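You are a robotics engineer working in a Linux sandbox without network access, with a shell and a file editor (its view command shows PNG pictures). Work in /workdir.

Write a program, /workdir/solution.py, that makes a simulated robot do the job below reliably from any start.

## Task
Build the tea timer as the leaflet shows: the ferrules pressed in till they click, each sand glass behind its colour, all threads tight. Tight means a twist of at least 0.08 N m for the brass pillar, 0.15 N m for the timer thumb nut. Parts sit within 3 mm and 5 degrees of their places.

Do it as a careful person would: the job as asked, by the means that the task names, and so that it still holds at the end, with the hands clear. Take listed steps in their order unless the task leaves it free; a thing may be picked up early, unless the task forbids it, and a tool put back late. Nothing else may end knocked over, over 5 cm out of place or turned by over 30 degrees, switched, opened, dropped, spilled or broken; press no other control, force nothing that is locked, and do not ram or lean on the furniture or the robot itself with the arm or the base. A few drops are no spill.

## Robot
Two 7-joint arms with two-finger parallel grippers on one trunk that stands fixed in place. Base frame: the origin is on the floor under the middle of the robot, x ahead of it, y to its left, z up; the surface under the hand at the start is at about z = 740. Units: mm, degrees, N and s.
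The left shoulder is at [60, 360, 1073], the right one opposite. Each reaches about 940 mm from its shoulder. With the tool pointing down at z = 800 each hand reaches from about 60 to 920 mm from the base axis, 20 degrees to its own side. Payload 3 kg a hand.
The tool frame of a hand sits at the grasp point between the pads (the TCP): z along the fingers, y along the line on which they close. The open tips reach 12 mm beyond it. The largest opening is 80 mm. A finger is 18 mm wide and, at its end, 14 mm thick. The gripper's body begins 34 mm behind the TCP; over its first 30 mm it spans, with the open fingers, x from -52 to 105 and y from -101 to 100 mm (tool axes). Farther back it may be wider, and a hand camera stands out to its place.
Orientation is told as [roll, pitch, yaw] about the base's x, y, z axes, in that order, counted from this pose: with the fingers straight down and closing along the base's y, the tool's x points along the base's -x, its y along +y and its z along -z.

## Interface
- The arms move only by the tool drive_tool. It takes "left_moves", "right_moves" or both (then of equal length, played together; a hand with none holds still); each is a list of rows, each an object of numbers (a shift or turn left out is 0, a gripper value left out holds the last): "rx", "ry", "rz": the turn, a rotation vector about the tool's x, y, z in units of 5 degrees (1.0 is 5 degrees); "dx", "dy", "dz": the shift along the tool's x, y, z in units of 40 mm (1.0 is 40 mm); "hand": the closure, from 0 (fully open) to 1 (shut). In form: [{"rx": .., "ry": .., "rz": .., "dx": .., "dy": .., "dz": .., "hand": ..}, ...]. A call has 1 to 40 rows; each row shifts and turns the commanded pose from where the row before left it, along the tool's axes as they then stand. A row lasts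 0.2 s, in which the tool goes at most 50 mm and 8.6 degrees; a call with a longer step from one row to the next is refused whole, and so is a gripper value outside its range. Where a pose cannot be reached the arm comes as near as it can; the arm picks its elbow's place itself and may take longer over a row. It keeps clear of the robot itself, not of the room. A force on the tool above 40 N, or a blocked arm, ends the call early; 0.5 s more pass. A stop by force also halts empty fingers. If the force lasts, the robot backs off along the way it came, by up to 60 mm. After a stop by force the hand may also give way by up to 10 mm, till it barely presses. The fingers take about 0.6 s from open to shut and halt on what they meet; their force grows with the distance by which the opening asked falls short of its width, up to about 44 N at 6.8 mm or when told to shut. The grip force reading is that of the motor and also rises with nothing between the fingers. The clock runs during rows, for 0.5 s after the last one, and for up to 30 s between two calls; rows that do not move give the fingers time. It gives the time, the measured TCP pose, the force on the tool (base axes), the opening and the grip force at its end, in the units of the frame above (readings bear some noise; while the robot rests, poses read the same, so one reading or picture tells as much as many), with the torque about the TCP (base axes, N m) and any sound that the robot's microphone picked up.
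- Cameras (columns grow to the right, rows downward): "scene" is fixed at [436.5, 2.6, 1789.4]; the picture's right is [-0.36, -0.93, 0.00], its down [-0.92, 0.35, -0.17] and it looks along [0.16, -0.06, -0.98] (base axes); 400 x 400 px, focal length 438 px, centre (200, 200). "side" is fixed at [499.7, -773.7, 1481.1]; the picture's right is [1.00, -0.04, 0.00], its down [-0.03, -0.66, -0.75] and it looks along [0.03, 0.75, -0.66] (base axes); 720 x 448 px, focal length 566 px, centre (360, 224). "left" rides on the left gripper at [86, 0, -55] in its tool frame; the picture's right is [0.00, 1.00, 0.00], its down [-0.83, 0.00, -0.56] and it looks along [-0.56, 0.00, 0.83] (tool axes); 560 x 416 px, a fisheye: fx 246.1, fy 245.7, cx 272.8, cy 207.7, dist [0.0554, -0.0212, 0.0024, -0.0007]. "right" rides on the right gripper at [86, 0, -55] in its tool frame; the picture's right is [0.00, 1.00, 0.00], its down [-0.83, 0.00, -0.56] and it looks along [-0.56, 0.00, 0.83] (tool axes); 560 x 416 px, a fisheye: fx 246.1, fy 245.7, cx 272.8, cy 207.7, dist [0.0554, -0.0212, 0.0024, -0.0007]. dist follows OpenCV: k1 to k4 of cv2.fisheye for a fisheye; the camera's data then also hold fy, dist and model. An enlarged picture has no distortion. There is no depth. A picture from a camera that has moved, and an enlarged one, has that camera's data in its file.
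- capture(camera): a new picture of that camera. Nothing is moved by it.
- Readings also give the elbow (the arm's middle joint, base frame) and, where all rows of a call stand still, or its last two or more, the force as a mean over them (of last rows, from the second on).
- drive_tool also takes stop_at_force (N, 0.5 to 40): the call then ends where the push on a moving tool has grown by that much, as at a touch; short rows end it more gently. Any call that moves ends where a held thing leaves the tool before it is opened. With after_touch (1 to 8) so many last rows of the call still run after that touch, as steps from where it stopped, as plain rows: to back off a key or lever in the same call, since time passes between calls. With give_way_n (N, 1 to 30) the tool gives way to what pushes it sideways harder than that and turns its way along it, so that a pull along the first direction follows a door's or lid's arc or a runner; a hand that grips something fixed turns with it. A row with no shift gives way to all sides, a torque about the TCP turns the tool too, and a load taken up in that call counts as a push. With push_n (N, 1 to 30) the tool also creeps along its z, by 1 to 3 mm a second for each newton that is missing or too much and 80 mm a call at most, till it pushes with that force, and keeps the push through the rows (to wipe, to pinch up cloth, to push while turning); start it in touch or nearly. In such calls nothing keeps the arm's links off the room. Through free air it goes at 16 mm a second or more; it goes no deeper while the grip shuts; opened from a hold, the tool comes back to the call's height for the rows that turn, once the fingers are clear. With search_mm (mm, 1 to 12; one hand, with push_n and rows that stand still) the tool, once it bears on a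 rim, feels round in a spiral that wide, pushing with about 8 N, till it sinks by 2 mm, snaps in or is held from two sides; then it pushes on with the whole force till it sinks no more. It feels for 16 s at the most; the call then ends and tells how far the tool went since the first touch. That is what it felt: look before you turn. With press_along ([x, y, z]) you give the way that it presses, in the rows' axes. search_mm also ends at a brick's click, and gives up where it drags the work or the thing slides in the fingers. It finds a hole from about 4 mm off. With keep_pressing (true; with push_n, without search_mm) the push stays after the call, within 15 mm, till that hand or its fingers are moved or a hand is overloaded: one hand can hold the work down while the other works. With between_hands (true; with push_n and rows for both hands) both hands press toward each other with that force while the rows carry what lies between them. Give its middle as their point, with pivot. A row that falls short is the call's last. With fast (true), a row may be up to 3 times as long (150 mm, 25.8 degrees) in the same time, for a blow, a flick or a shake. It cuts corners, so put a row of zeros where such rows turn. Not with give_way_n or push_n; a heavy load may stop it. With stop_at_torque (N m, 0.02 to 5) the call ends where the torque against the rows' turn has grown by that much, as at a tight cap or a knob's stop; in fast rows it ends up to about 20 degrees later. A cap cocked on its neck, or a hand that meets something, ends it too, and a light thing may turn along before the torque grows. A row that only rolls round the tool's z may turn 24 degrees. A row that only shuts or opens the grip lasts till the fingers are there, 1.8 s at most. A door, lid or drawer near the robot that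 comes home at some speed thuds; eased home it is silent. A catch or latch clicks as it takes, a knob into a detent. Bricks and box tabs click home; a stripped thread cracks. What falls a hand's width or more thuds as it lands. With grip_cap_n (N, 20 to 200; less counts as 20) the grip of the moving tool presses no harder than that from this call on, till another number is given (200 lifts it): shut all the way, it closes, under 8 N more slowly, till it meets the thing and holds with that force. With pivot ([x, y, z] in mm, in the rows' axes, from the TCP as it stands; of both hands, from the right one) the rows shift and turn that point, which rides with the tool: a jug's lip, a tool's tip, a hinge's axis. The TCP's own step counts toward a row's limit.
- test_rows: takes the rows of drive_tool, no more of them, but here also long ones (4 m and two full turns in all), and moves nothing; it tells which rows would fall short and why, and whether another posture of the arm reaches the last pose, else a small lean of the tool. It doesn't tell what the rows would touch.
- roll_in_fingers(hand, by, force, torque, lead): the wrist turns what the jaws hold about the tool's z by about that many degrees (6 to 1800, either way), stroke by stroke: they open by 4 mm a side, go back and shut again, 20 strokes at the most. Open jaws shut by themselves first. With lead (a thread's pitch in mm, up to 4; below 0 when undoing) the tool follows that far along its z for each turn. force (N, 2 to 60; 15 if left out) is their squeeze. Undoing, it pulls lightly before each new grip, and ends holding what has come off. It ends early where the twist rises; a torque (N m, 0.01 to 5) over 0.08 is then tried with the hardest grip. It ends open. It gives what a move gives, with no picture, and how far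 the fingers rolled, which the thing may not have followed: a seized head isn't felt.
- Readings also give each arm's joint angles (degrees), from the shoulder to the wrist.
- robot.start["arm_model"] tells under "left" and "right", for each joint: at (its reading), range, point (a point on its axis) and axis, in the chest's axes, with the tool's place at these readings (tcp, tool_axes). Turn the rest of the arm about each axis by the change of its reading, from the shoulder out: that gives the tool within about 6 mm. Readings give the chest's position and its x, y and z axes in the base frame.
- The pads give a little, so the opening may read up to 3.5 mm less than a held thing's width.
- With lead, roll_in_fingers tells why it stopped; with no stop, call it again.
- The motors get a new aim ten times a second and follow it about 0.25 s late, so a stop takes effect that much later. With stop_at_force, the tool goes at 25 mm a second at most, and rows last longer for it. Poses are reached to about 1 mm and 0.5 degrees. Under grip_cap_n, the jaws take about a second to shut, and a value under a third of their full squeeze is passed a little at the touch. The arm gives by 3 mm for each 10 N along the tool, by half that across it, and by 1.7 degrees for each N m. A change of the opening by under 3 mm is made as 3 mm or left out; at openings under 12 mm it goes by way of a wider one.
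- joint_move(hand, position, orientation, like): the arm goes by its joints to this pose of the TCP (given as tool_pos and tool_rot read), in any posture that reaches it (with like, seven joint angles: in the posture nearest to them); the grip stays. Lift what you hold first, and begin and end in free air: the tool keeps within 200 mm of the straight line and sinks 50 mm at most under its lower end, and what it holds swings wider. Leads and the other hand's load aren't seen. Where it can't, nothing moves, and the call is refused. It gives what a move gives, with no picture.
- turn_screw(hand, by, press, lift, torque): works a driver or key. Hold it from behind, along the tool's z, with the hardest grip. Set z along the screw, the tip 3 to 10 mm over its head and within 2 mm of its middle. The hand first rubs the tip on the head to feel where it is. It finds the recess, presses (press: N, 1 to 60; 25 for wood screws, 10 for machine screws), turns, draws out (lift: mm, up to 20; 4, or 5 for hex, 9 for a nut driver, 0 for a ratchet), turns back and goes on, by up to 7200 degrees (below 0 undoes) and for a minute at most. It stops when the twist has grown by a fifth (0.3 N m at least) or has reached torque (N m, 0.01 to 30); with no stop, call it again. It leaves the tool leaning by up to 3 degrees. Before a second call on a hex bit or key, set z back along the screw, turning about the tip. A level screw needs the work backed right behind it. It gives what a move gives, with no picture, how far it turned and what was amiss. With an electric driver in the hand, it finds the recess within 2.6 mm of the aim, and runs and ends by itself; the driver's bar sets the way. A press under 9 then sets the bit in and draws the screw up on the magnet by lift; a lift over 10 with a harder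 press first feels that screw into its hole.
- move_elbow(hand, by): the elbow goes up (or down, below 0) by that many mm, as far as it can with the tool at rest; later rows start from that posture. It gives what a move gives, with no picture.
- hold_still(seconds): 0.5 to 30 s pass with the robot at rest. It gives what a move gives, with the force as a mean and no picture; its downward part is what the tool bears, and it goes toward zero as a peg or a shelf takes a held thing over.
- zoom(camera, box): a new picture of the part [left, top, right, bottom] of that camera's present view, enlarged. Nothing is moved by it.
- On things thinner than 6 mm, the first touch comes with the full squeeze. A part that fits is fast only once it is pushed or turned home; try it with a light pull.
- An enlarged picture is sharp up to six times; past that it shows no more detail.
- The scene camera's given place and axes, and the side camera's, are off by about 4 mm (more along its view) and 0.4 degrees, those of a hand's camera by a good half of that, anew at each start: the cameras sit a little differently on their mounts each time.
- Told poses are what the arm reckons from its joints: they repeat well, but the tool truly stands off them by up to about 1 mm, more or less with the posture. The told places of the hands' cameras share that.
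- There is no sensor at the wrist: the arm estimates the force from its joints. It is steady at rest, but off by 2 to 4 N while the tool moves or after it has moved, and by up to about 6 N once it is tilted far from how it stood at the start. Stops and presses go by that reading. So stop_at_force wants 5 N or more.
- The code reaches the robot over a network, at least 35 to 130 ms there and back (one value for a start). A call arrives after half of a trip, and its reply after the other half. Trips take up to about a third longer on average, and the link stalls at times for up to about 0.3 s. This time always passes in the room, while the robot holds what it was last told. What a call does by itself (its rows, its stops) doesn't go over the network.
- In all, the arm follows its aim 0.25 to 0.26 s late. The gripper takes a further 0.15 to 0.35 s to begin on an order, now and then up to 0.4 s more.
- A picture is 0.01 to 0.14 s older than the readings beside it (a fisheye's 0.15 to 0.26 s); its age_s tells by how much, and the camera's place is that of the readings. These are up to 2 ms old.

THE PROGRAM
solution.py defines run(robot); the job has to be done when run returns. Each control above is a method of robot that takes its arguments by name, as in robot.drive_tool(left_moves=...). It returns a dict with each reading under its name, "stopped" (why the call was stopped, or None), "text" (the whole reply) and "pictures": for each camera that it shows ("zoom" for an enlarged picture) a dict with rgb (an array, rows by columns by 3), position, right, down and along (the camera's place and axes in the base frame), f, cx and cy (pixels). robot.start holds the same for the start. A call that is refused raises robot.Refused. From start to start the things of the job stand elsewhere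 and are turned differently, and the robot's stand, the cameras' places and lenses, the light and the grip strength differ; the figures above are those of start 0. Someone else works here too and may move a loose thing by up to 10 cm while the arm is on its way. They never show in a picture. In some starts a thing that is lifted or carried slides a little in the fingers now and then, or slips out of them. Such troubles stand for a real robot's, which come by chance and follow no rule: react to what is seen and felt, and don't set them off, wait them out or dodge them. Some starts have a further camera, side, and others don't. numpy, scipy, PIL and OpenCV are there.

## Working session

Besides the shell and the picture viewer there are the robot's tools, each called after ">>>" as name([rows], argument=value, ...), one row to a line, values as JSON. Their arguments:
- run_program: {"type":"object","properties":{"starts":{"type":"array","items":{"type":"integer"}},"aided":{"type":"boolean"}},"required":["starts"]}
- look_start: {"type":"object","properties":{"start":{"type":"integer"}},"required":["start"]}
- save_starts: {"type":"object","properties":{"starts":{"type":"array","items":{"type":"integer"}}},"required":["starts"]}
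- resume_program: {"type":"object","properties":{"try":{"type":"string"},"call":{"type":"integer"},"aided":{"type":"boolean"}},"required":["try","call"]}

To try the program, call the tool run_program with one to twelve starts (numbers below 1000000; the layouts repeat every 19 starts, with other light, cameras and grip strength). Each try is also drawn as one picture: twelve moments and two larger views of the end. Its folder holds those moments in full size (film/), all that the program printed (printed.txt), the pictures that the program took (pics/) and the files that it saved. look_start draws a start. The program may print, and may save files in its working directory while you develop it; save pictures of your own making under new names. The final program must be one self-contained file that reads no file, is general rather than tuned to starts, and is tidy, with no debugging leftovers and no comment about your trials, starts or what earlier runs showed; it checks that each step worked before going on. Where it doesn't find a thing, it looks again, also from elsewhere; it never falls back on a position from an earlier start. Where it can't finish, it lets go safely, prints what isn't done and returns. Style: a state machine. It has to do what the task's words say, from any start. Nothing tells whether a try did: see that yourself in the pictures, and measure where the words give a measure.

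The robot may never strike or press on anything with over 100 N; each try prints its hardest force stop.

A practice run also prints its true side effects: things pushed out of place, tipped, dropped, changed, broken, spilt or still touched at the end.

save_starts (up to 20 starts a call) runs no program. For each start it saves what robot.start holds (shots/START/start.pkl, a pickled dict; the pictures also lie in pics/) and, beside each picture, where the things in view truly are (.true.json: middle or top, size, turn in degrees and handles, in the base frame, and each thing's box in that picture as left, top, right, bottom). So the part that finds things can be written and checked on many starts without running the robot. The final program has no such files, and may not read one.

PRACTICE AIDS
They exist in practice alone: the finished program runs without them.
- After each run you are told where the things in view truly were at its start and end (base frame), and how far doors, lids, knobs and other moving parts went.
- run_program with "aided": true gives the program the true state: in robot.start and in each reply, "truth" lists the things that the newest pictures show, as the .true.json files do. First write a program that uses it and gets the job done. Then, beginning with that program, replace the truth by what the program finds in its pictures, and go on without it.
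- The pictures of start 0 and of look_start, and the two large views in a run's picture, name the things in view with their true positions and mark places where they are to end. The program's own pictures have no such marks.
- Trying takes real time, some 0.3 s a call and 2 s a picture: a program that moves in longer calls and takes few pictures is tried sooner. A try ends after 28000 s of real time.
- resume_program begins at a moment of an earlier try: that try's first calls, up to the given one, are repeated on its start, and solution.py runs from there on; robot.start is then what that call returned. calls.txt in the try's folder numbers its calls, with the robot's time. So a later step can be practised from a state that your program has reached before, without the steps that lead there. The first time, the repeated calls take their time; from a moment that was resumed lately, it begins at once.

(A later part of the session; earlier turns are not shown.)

View /workdir/runs/044_start160/film.png

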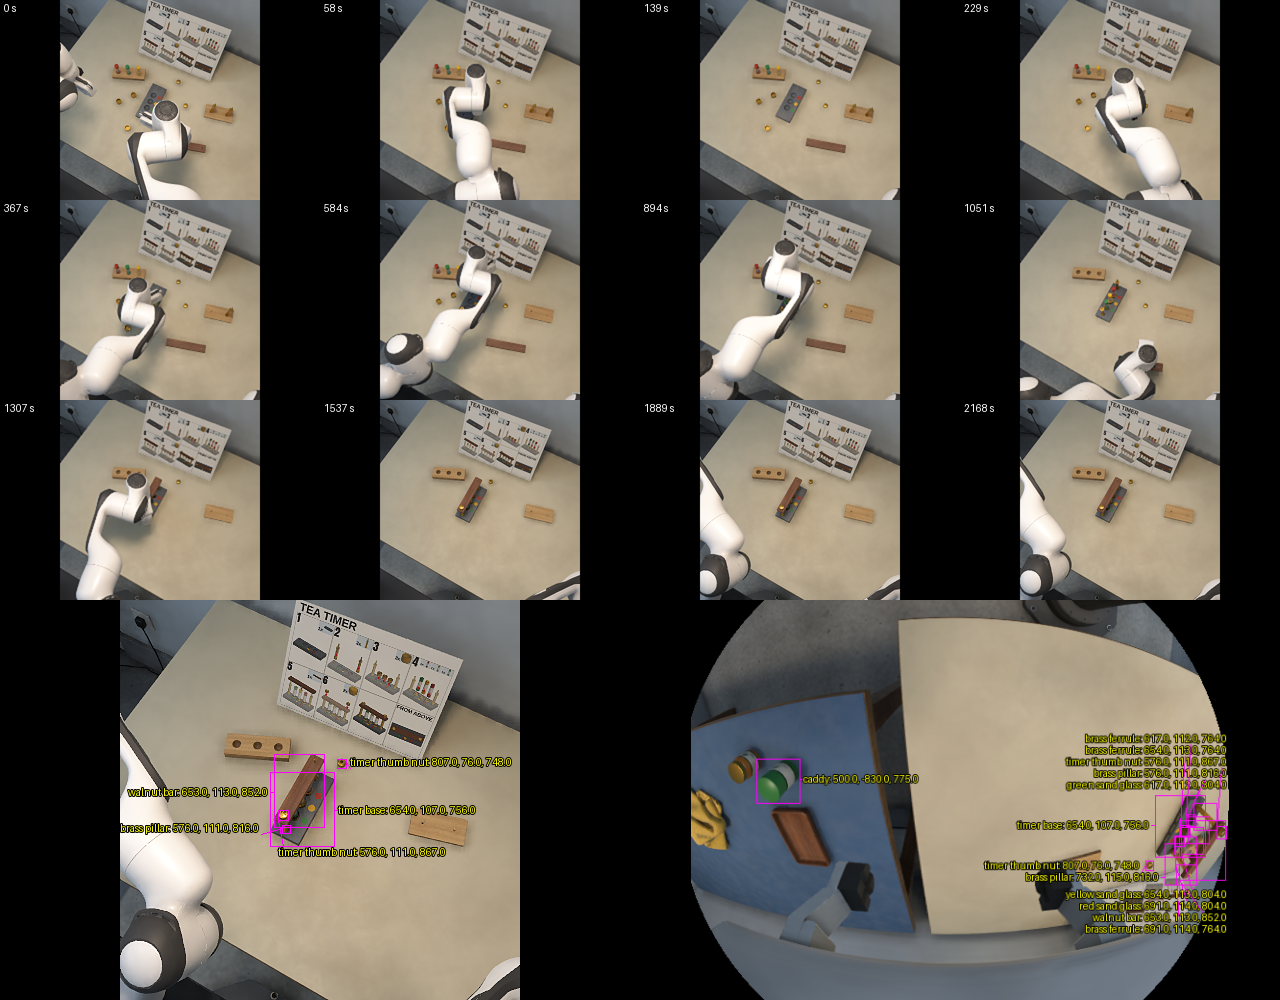

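```bash
cd /workdir; ls runs/044_start160 runs/044_start160/film; ls runs/044_start160/pics | wc -l; cat src/e_plan.py
```

```text
runs/044_start160:
calls.txt
film
film.png
pics
printed.txt
solution.py

runs/044_start160/film:
00_0s.png
01_58s.png
02_139s.png
03_229s.png
04_367s.png
05_584s.png
06_894s.png
07_1051s.png
08_1307s.png
09_1537s.png
10_1889s.png
11_2168s.png
472


# ---------------------------------------------------------------- planning

UPPER_ARM, FOREARM = 327.0, 393.0
LEAST_REACH, EASY_REACH, FULL_REACH = 235.0, 665.0, 702.0  # from the shoulder to the wrist
BASE_REACH = 840.0   # an arm works on the base only if that stands this near to its shoulder
FINGER_PLAY = 14.0   # how much wider than a part the fingers open round it
TIP_ROOM = 17.5      # the least height of a tilted hand's TCP above what the part lies on
LOOK_RISE = 75.0     # how far above its grip a standing part is looked at
HOVER = 15.0         # how far above its slot a held part waits while the base is looked at
CARRY_HEIGHT = 903.0  # the hand and what it holds travel above this
SOCKET_GRIP = 60.5   # the opening at which the fingertips fit into the outer sockets
EASY_GRASP = 12.0    # below this cost, a grasp has room to spare
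TIGHT_SPOT = 30.0    # a cost above this calls for another way
BY_WAY_OF_TABLE = 200.0  # the cost of a grasp with which a part can only be moved, not fitted


def hand_boxes(opening):
    """The hand as boxes (low and high corner) in the tool's axes."""
    boxes = [[(-52, -16, -82), (-30, 16, -45)], [(72, -14, -86), (112, 14, -48)],
             [(28, -5, -100), (80, 5, -68)], [(-48, -48, -260), (48, 48, -110)]]
    for x, low, high in ((20, -50, -34), (24, -70, -50), (29, -115, -70)):
        boxes.append([(-x, -102, low), (x, 102, high)])
    y = opening / 2
    for width, low, high in ((14, -5, 12), (20, -11, -5), (27, -34, -11)):
        boxes += [[(-9, y, low), (9, y + width, high)], [(-9, -y - width, low), (9, -y, high)]]
    return np.array(boxes, float)


def hand_depth(axes, opening):
    """How far the hand reaches below its TCP."""
    return -(hand_boxes(opening) * axes[..., None, None, 2, :]).min(-2).sum(-1).min(-1)


def cloud(things):
    """Points of the room that things take. What lies under a raised part counts too: a hand cannot come down to it."""
    return np.vstack([np.zeros((0, 3))] + [
        thing.points() - depth * UP for thing in things
        for depth in np.arange(0, max(thing.place[2] - 770, 1) if thing.kind.grip else 1, 14.0)])


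def crowding(places, axes, opening, obstacles):
    """For each pose of the hand, a cost of being near things; infinite for touching them."""
    spread = 150 + np.ptp(places, axis=0).max() + 130 * np.abs(axes[:, :2, 2]).max()
    near = obstacles[np.linalg.norm((obstacles - places.mean(0))[:, :2], axis=1) < spread]
    local = (near[near[:, 2] > places[:, 2].min() - 60] - places[:, None]) @ axes
    cost = np.where(places[:, 2] - hand_depth(axes, opening) < TABLE + 0.5, np.inf, 0.0)
    for low, high in hand_boxes(opening):
        outside = np.maximum(np.abs(local - (low + high) / 2) - (high - low) / 2, 0)
        gap = np.sqrt((outside ** 2).sum(-1).min(-1, initial=1e4))
        cost += np.where(gap < 2.0, np.inf, 12 * np.exp(-gap / 4))
    return cost


def straining(arm, places, axes, yaws):
    """For each pose, a cost of being near the arm's limits or like one that failed; infinite beyond the limits."""
    out = places - arm.shoulder
    x, y, z = np.einsum("nij,ni->jn", axes, out)
    along, across = z - 207, np.hypot(x, y) - 88  # from the shoulder to the wrist
    distance = np.hypot(along, across)
    spread = np.arccos(np.minimum((distance ** 2 + FOREARM ** 2 - UPPER_ARM ** 2) / (2 * FOREARM * distance), 1))
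    bend = np.degrees(np.arctan2(across, along) - spread) - 12  # of the sixth joint, with the elbow up
    roughly = yaws - np.degrees(np.arctan2(out[:, 1], out[:, 0]))
    wrist = arm.sign * (roughly + wrap(np.degrees(np.arctan2(-y, -x)) - roughly))
    allowed = (distance < FULL_REACH) & (distance > LEAST_REACH) & (wrist > -192) & (wrist < 102)
    cost = np.maximum(distance - EASY_REACH, 0) / 8 + np.abs(wrist + 20) / 300
    cost += 5 * (1 + axes[:, 2, 2]) * np.maximum(20 - bend, 0)  # a tilted hand on a straight wrist winds the arm up
    for place, yaw in arm.setbacks:
        cost += 24 * (np.linalg.norm((places - place)[:, :2], axis=1) < 25) * (np.abs(wrap(yaws - yaw)) < 25)
    return np.where(allowed, cost, np.inf)


def hiding(places, axes, targets, obstacles):
    """For each pose of the hand, a cost of the targets that its camera cannot see."""
    eyes, count = places + axes @ [86.0, 0.0, -55.0], 0
    for target in targets:
        near = obstacles - target
        near = near[(near[:, 2] > 3) & (np.linalg.norm(near, axis=1) < 220)]
        along = unit(eyes - target) @ near.T
        count = count + ((along > 0) & ((near ** 2).sum(1) - along ** 2 < 10.0 ** 2)).any(1)
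    return 1.5 * count ** 2


@dataclass
class Hold:
    """How a part sits in a hand: its foot and its axes, in the tool's axes."""
    foot: np.ndarray
    axes: np.ndarray

    @classmethod
    def planned(cls, kind, tilt=0.0, shift=0.0):
        level = tool_axes([0, -tilt, 0])
        return cls(-np.array([shift, 0, kind.grip]) @ level, level.T)

    def poses(self, thing, yaws):
        """The tool's places and axes that hold the part as `thing` stands, at about these yaws."""
        spin = yaws - thing.yaw
        if thing.kind.period:
            spin = spin - wrap(spin, thing.kind.period)
        axes = thing.axes @ about_z(spin) @ self.axes.T
        return thing.place - axes @ self.foot, axes

    def pose(self, thing, yaw):
        place, axes = self.poses(thing, yaw)
        return place, tool_angles(axes, yaw)


@dataclass
class Plan:
    """An arm's pose and opening for taking hold of a thing, and the hold that comes of it."""
    cost: float
    arm: Arm
    thing: Thing
    hold: Hold
    place: np.ndarray
    angles: np.ndarray
    opening: float

    def follow(self, thing):
        """Moves the grasp to where the thing has turned out to be."""
        self.thing.place, self.thing.axes = thing.place, thing.axes
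        self.place, self.angles = self.hold.pose(thing, self.angles[2])


def plan_hold(arm, hold, thing, others, looks=(), play=FINGER_PLAY):
    """The best way for an arm to hold `thing` where it stands; its cost is infinite if there is none.

    Each of the `looks` is a rise of the hand, points to be seen from there, and further things in the way.
    """
    period, opening, obstacles = thing.kind.period, thing.kind.width + play, cloud(others)
    yaws = thing.yaw + (np.arange(-3, 4) * period if period else np.arange(-460, 461, 5.0))
    places, axes = hold.poses(thing, yaws)
    cost = straining(arm, places, axes, yaws) + 3 * overexposed(arm.white)
    able = np.isfinite(cost)
    if able.any():
        cost[able] += crowding(places[able], axes[able], opening, obstacles)
        for rise, sights, screens in looks:
            cost[able] += hiding(places[able] + rise * UP, axes[able], sights, np.vstack([obstacles, cloud(screens)]))
    return Plan(cost.min(), arm, thing, hold, *hold.pose(thing, yaws[cost.argmin()]), opening)


def plan_slot(arm, hold, step, base, others):
    """The best way to hold a part in its slot, with the dots in view on the way down."""
    looks = [(height - step.landed, base.to_room(DOT_PLACES), [step.on(base, height)] * (step.name != "bar"))
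             for height in (CARRY_HEIGHT, step.entry + HOVER)]
    plan = plan_hold(arm, hold, step.on(base, step.landed), others, looks)
    plan.cost += 0 if apart(arm.shoulder, base.place) < BASE_REACH else math.inf
    return plan


def cheapest(plans):
    return min((plan for plan in plans if plan.cost < math.inf), key=lambda plan: plan.cost, default=None)


def plan_pick(arms, parts, around, onward=lambda plan, others: 0.0):
    """The best of these parts to take, with arm and grasp; or None. The tool tilts only if it has to.

    `onward` gives the cost of what is to follow a grasp.
    """
    plans, easy = [], False
    for play, tilt in itertools.product((FINGER_PLAY, 7), (0, 12, -12, 22, -22, 32, -32)):
        for thing, arm in itertools.product(parts, arms):
            others = [t for t in around if t is not thing]
            for shift in (0, 25, -25, 50, -50) if thing.kind.period else (0,):
                hold = Hold.planned(thing.kind, tilt, shift)
                plan = plan_hold(arm, hold, thing, others, [(LOOK_RISE, thing.middle[None], [])], play)
                own = plan.cost + abs(tilt) / 4 + abs(shift) / 8 + 2 * (FINGER_PLAY - play)
                if own < min((p.cost for p in plans), default=math.inf):
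                    plan.cost = own + onward(plan, others)
                    plans.append(plan)
                    easy = easy or own < EASY_GRASP and plan.cost < TIGHT_SPOT
        if easy:
            break
    return cheapest(plans)


def plan_transfer(arms, step, base, loose, fitted):
    """The best part, arm and grasp for a step, or None."""
    parts = [thing for thing in loose if thing.name == step.name]
    parts = [thing for thing in parts if thing.examined] or parts  # a stray one may be in the way
    return plan_pick(arms, parts, loose + [base] + fitted,
                     lambda plan, others: min(plan_slot(plan.arm, plan.hold, step, base, others).cost, BY_WAY_OF_TABLE))


def plan_early_pick(arms, steps, base, loose):
    """A grasp for a low part that the growing timer would shut in before its turn comes; or None."""
    around = loose + [base] + [step.on(base) for step in steps if step.done]
    coming = [step.on(base) for step in steps if not step.done]
    for thing in loose:
        before = list(itertools.takewhile(lambda part: part.name != thing.name, coming))
        if before and thing.kind.grip and not thing.kind.slender and apart(thing.place, base.place) < 200:
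            now, later = plan_pick(arms, [thing], around), plan_pick(arms, [thing], around + before)
            if now and (later is None or later.cost > now.cost + EASY_GRASP):
                return now
    return None


def plan_visit(arms, step, base, others):
    """The best way to work on a part in its slot from straight above, or None; earlier arms come first."""
    part = step.on(base, step.landed)
    top = part.to_room(part.kind.height * UP)
    sights = np.vstack([base.to_room(DOT_PLACES), top])
    handle = Thing("nut", top, part.axes) if part.kind.period else part  # the bar is only looked at, from any side
    plans = [plan_hold(arm, Hold.planned(handle.kind), handle, others, [(LOOK_RISE, sights, [part])])
             for arm in arms if apart(arm.shoulder, base.place) < BASE_REACH]
    for rank, plan in enumerate(plans):
        plan.cost += 1.5 * rank
    return cheapest(plans)


def rescue_ways(thing):
    """Yaw and tilt of a hand that takes a fallen part, the swing that then rights it (or none), and how far
    along the part from its middle it is taken."""
    kind, along, lean = thing.kind, heading(thing.axes[:, 2]), thing.lean
    all_round = np.arange(0, 360, 15.0)
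    if kind.slender:
        swing, yaws, shifts = min(lean, 100), (along, along + 180), (0, -18, 18, -36, 36)
        ways = [(along, more - swing / 2, swing, kind.grip - kind.height / 2) for more in (0, -5, 5)]
    else:
        swing, yaws, shifts = min(lean, 74), along + all_round, (0,)
        ways = [way for yaw in (all_round if lean > 170 else [along])
                for way in ((yaw, -swing * 50 / 74, swing, 0), (yaw + 180, swing * 24 / 74, -swing, 0))]
    return ways + list(itertools.product(yaws, (0, -20, 20, -35, 35), [0], shifts))


def plan_rescues(arms, thing, others):
    """Ways to right a fallen part, or else to bring it into the open; best first.

    The hold of each tells how the part is to be set down.
    """
    kind, obstacles, plans = thing.kind, cloud(others), []
    body = thing.points() - thing.middle
    for (yaw, tilt, swing, shift), higher, play in itertools.product(rescue_ways(thing), (0, 3, 6), (FINGER_PLAY, 6)):
        axes, stance = tool_axes([0, -tilt, yaw]), tool_axes([0, -tilt - swing, yaw])
        below = (body @ axes @ stance.T)[:, 2].min()
        before, after = TIP_ROOM + body[:, 2].min() + higher, TIP_ROOM + below
        cos, sin = math.cos(math.radians(swing)), math.sin(math.radians(swing))
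        offset = shift * thing.axes[:, 2]
        offset[2] = max(offset[2], before, after * cos) if swing else max(offset[2] + higher, before)
        if swing and not kind.slender:
            offset += max(after - offset[2] * cos, 0) / sin * about_z(yaw)[:, 0]
        place, yaws = thing.middle + offset, wrap(yaw) + np.array([-360, 0, 360])
        opening = np.ptp(body @ axes[:, 1]) + play
        cost = crowding(place[None], axes[None], opening, obstacles)[0] + 4 * higher + 2 * (FINGER_PLAY - play)
        if not swing:
            askew = yaw - heading(thing.axes[:, 2])
            cost += 60 + abs(tilt) / 4 + abs(shift) / 5 + abs(wrap(askew, 180)) / 10 + abs(wrap(askew)) / 30
        hold = Hold(below * stance[2] - offset @ axes, stance.T @ about_z(yaw))
        for arm in arms:
            strain = straining(arm, np.tile(place, (3, 1)), np.tile(axes, (3, 1, 1)), yaws)
            angles = np.array([0, -tilt, yaws[strain.argmin()]])
            plans.append(Plan(cost + strain.min() + apart(arm.shoulder, place) / 100,
                              arm, thing, hold, place, angles, opening))
    return sorted((plan for plan in plans if plan.cost < math.inf), key=lambda plan: plan.cost)


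def plan_rests(arms, arm, hold, name, others):
    """Ways to set a held part down on the open table, within easy reach of both arms; best first."""
    kind, obstacles = KINDS[name], cloud(others)[:, :2]
    options = []
    for x, y, yaw in grid(np.arange(420, 701, 20.0), np.arange(-340, 341, 20.0), np.arange(0, kind.period or 1, 30.0)):
        thing = Thing(name, np.array([x, y, TABLE]), about_z(yaw), unsure=True)
        line = thing.to_room(np.outer((-1, -0.5, 0, 0.5, 1), [kind.points[:, 0].max(), 0, 0]))[:, None, :2]
        room = np.linalg.norm(obstacles - line, axis=-1).min()
        near, far = apart(arm.shoulder, thing.place), max(apart(a.shoulder, thing.place) for a in arms)
        if room > 35:
            options.append((max(abs(near - 520) - 60, 0) / 3 + max(far - 700, 0) / 4 - min(room, 110), thing))
    for spare, (_, thing) in itertools.product((3, 12, 30), sorted(options, key=lambda option: option[0])[:40]):
        plan = plan_hold(arm, hold, Thing(name, thing.place + spare * UP, thing.axes), others)
        if plan.cost < TIGHT_SPOT:
            plan.thing, plan.place = thing, plan.place - spare * UP
            yield plan


def can_build(arms, steps, base, loose):
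    """Whether every step has room and reach, with the base standing there."""
    loose, fitted = [thing for thing in loose if not thing.unsure], []
    for step in steps:
        if not plan_visit(arms, step, base, loose + [base] + fitted):
            return False
        if any(thing.name == step.name for thing in loose):
            plan = plan_transfer(arms, step, base, loose, fitted)
            if plan is None or plan.cost > TIGHT_SPOT + 8:
                return False
            loose.remove(plan.thing)
        fitted.append(step.on(base))
    return True


def plan_base_move(arms, steps, base, loose):
    """The nearest place for the base at which the timer can be built.

    Returns the arm, its yaw, the base at its new place and how high to lift it; or None.
    """
    obstacles = cloud(loose)
    moves = grid(np.arange(-240, 100, 12.0), np.arange(-204, 205, 12.0), np.arange(-90, 91, 10.0))
    studs = STUDS @ about_z(base.yaw + moves[:, 2]).transpose(0, 2, 1) + (base.place + moves * [1, 1, 0])[:, None]
    reach = np.min([np.linalg.norm((studs - arm.shoulder)[..., :2], axis=-1) for arm in arms], axis=0)
    moves = moves[reach.max(1) < 765]
    moves = moves[np.argsort(np.hypot(moves[:, 0], moves[:, 1]) + 2 * np.abs(moves[:, 2]))]

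    def moved(move):
        return Thing("base", base.place + [move[0], move[1], 0], about_z(move[2]) @ base.axes)

    def top_under(thing, margin):
        local = np.abs((obstacles - thing.place) @ thing.axes)
        return obstacles[(local[:, :2] < np.add((98, 40), margin)).all(1), 2].max(initial=TABLE)

    options = []
    for move in (m for m in moves if top_under(moved(m), 14) == TABLE):
        way = [moved(move * share) for share in np.linspace(0, 1, 9)]
        lift = max(top_under(thing, 5) for thing in way[1:]) - TABLE + 6
        places = np.array([thing.to_room(np.array([0, SLOT_LINE, 27.0])) for thing in way])
        for arm, side in itertools.product(arms, (-270, -90, 90, 270)) if lift < 32 else ():
            yaws = base.yaw + side + np.linspace(0, move[2], 9)
            axes = about_z(yaws) @ TOOL_DOWN
            cost = straining(arm, places, axes, yaws).max()
            if cost < math.inf:
                cost += crowding(places, axes, SOCKET_GRIP, obstacles).max()
                cost += math.hypot(*move[:2]) + 2 * abs(move[2]) + 40 * (lift > 6)
            if cost < math.inf:
                options.append((cost, arm, yaws[0], way[-1], lift))
        if len(options) > 400:
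            break
    tried = []
    for _, arm, yaw, goal, lift in sorted(options, key=lambda option: option[0]):
        if len(tried) < 12 and all(np.abs(goal.to_room(STUDS) - studs).max() > 20 for studs in tried):
            if can_build(arms, steps, goal, loose):
                return arm, yaw, goal, lift
            tried.append(goal.to_room(STUDS))
    return None
```

```bash
cd /workdir; grep -n "" runs/044_start160/calls.txt | awk 'NR>=640 && NR<=800' | cut -c1-170; ls runs/044_start160/pics | sed -n 200,300p | tr '\n' ' '
```

```text
640:640 1242.9 s drive_tool
641:641 1243.0 s zoom
642:642 1245.4 s drive_tool
643:643 1247.3 s drive_tool
644:644 1248.7 s drive_tool
645:645 1250.6 s drive_tool
646:646 1252.6 s drive_tool
647:647 1254.8 s drive_tool
648:648 1255.5 s drive_tool
649:649 1255.5 s zoom
650:650 1256.4 s drive_tool
651:651 1256.5 s zoom
652:652 1257.9 s drive_tool
653:653 1258.6 s drive_tool
654:654 1258.8 s zoom
655:655 1259.8 s drive_tool
656:656 1260.8 s drive_tool
657:657 1262.9 s drive_tool
658:658 1264.3 s drive_tool
659:659 1265.6 s drive_tool
660:660 1266.3 s drive_tool
661:661 1267.1 s drive_tool
662:662 1267.8 s drive_tool
663:663 1267.9 s zoom
664:664 1270.3 s drive_tool
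665:665 1272.3 s drive_tool
666:666 1273.6 s drive_tool
667:667 1274.8 s drive_tool
668:668 1279.3 s drive_tool
669:669 1289.3 s roll_in_fingers
670:670 1296.5 s drive_tool
671:671 1306.7 s roll_in_fingers
672:672 1313.8 s drive_tool
673:673 1323.7 s roll_in_fingers
674:674 1330.8 s drive_tool
675:675 1340.7 s roll_in_fingers
676:676 1347.8 s drive_tool
677:677 1357.4 s roll_in_fingers
678:678 1364.5 s drive_tool
679:679 1374.4 s roll_in_fingers
680:680 1381.5 s drive_tool
681:681 1391.4 s roll_in_fingers
682:682 1398.5 s drive_tool
683:683 1408.3 s roll_in_fingers
684:684 1409.5 s drive_tool
685:685 1411.3 s drive_tool
686:686 1412.6 s drive_tool
687:687 1420.0 s drive_tool
688:688 1431.6 s roll_in_fingers
689:689 1433.0 s drive_tool
690:690 1435.1 s drive_tool
691:691 1436.5 s drive_tool
692:692 1437.7 s drive_tool
693:693 1441.0 s drive_tool
694:694 1441.8 s drive_tool
695:695 1442.5 s drive_tool
696:696 1442.6 s zoom
697:697 1447.3 s drive_tool
698:698 1452.0 s drive_tool
699:699 1456.1 s drive_tool
700:700 1456.9 s drive_tool
701:701 1456.9 s zoom
702:702 1459.3 s drive_tool
703:703 1461.5 s drive_tool
704:704 1462.6 s drive_tool
705:705 1463.8 s drive_tool
706:706 1466.9 s drive_tool
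707:707 1467.7 s drive_tool
708:708 1468.4 s drive_tool
709:709 1472.9 s drive_tool
710:710 1472.9 s capture
711:711 1475.0 s drive_tool
712:712 1475.8 s drive_tool
713:713 1475.8 s capture
714:714 1478.2 s drive_tool
715:715 1478.9 s drive_tool
716:716 1479.0 s capture
717:717 1481.1 s drive_tool
718:718 1481.9 s drive_tool
719:719 1481.9 s capture
720:720 1485.5 s drive_tool
721:721 1487.9 s drive_tool
722:722 1488.6 s drive_tool
723:723 1488.7 s capture
724:724 1491.0 s drive_tool
725:725 1491.8 s drive_tool
726:726 1491.8 s capture
727:727 1494.0 s drive_tool
728:728 1494.7 s drive_tool
729:729 1494.8 s capture
730:730 1498.5 s drive_tool
731:731 1511.9 s drive_tool
732:732 1515.8 s drive_tool
733:733 1516.6 s drive_tool
734:734 1516.6 s zoom
735:735 1519.0 s drive_tool
736:736 1521.0 s drive_tool
737:737 1522.3 s drive_tool
738:738 1524.3 s drive_tool
739:739 1525.5 s drive_tool
740:740 1526.6 s drive_tool
741:741 1528.0 s drive_tool
742:742 1529.9 s drive_tool
743:743 1530.7 s drive_tool
744:744 1531.4 s drive_tool
745:745 1537.2 s drive_tool
746:746 1537.2 s capture
747:747 1539.7 s drive_tool
748:748 1540.5 s drive_tool
749:749 1540.5 s capture
750:750 1542.9 s drive_tool
751:751 1543.6 s drive_tool
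752:752 1543.7 s capture
753:753 1545.8 s drive_tool
754:754 1546.6 s drive_tool
755:755 1546.6 s capture
756:756 1550.4 s drive_tool
757:757 1552.3 s drive_tool
758:758 1553.1 s drive_tool
759:759 1553.2 s capture
760:760 1555.5 s drive_tool
761:761 1556.2 s drive_tool
762:762 1556.3 s capture
763:763 1558.5 s drive_tool
764:764 1559.2 s drive_tool
765:765 1559.2 s capture
766:766 1562.7 s drive_tool
767:767 1574.5 s drive_tool
768:768 1575.2 s drive_tool
769:769 1575.3 s zoom
770:770 1578.3 s drive_tool
771:771 1579.0 s drive_tool
772:772 1579.1 s zoom
773:773 1582.1 s drive_tool
774:774 1582.8 s drive_tool
775:775 1582.9 s zoom
776:776 1585.8 s drive_tool
777:777 1586.6 s drive_tool
778:778 1586.6 s zoom
779:779 1598.9 s drive_tool
780:780 1599.6 s drive_tool
781:781 1600.4 s drive_tool
782:782 1605.9 s drive_tool
783:783 1606.0 s capture
784:784 1608.0 s drive_tool
785:785 1608.7 s drive_tool
786:786 1608.8 s capture
787:787 1611.0 s drive_tool
788:788 1611.7 s drive_tool
789:789 1611.8 s capture
790:790 1614.0 s drive_tool
791:791 1614.7 s drive_tool
792:792 1614.8 s capture
793:793 1618.3 s drive_tool
794:794 1620.7 s drive_tool
795:795 1621.4 s drive_tool
796:796 1621.5 s capture
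797:797 1623.6 s drive_tool
798:798 1624.4 s drive_tool
799:799 1624.4 s capture
800:800 1626.6 s drive_tool
335_zoom.png 337_zoom.json 337_zoom.png 340_zoom.json 340_zoom.png 350_zoom.json 350_zoom.png 362_zoom.json 362_zoom.png 367_zoom.json 367_zoom.png 376_zoom.json 376_zoom.png 378_zoom.json 378_zoom.png 381_zoom.json 381_zoom.png 390_zoom.json 390_zoom.png 403_zoom.json 403_zoom.png 408_zoom.json 408_zoom.png 416_zoom.json 416_zoom.png 418_zoom.json 418_zoom.png 421_zoom.json 421_zoom.png 437_zoom.json 437_zoom.png 447_zoom.json 447_zoom.png 452_zoom.json 452_zoom.png 461_zoom.json 461_zoom.png 463_zoom.json 463_zoom.png 466_zoom.json 466_zoom.png 476_zoom.json 476_zoom.png 480_zoom.json 480_zoom.png 489_zoom.json 489_zoom.png 491_zoom.json 491_zoom.png 494_zoom.json 494_zoom.png 509_zoom.json 509_zoom.png 513_zoom.json 513_zoom.png 521_zoom.json 521_zoom.png 523_zoom.json 523_zoom.png 527_zoom.json 527_zoom.png 541_zoom.json 541_zoom.png 544_zoom.json 544_zoom.png 548_zoom.json 548_zoom.png 559_scene.json 559_scene.png 562_right.json 562_right.png 565_right.json 565_right.png 568_right.json 568_right.png 572_left.json 572_left.png 575_left.json 575_left.png 578_left.json 578_left.png 582_zoom.json 582_zoom.png 586_zoom.json 586_zoom.png 595_zoom.json 595_zoom.png 597_zoom.json 597_zoom.png 608_zoom.json 608_zoom.png 613_zoom.json 613_zoom.png 625_scene.json 625_scene.png 628_right.json 628_right.png 631_right.json 631_right.png 634_right.json 634_right.png 
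```

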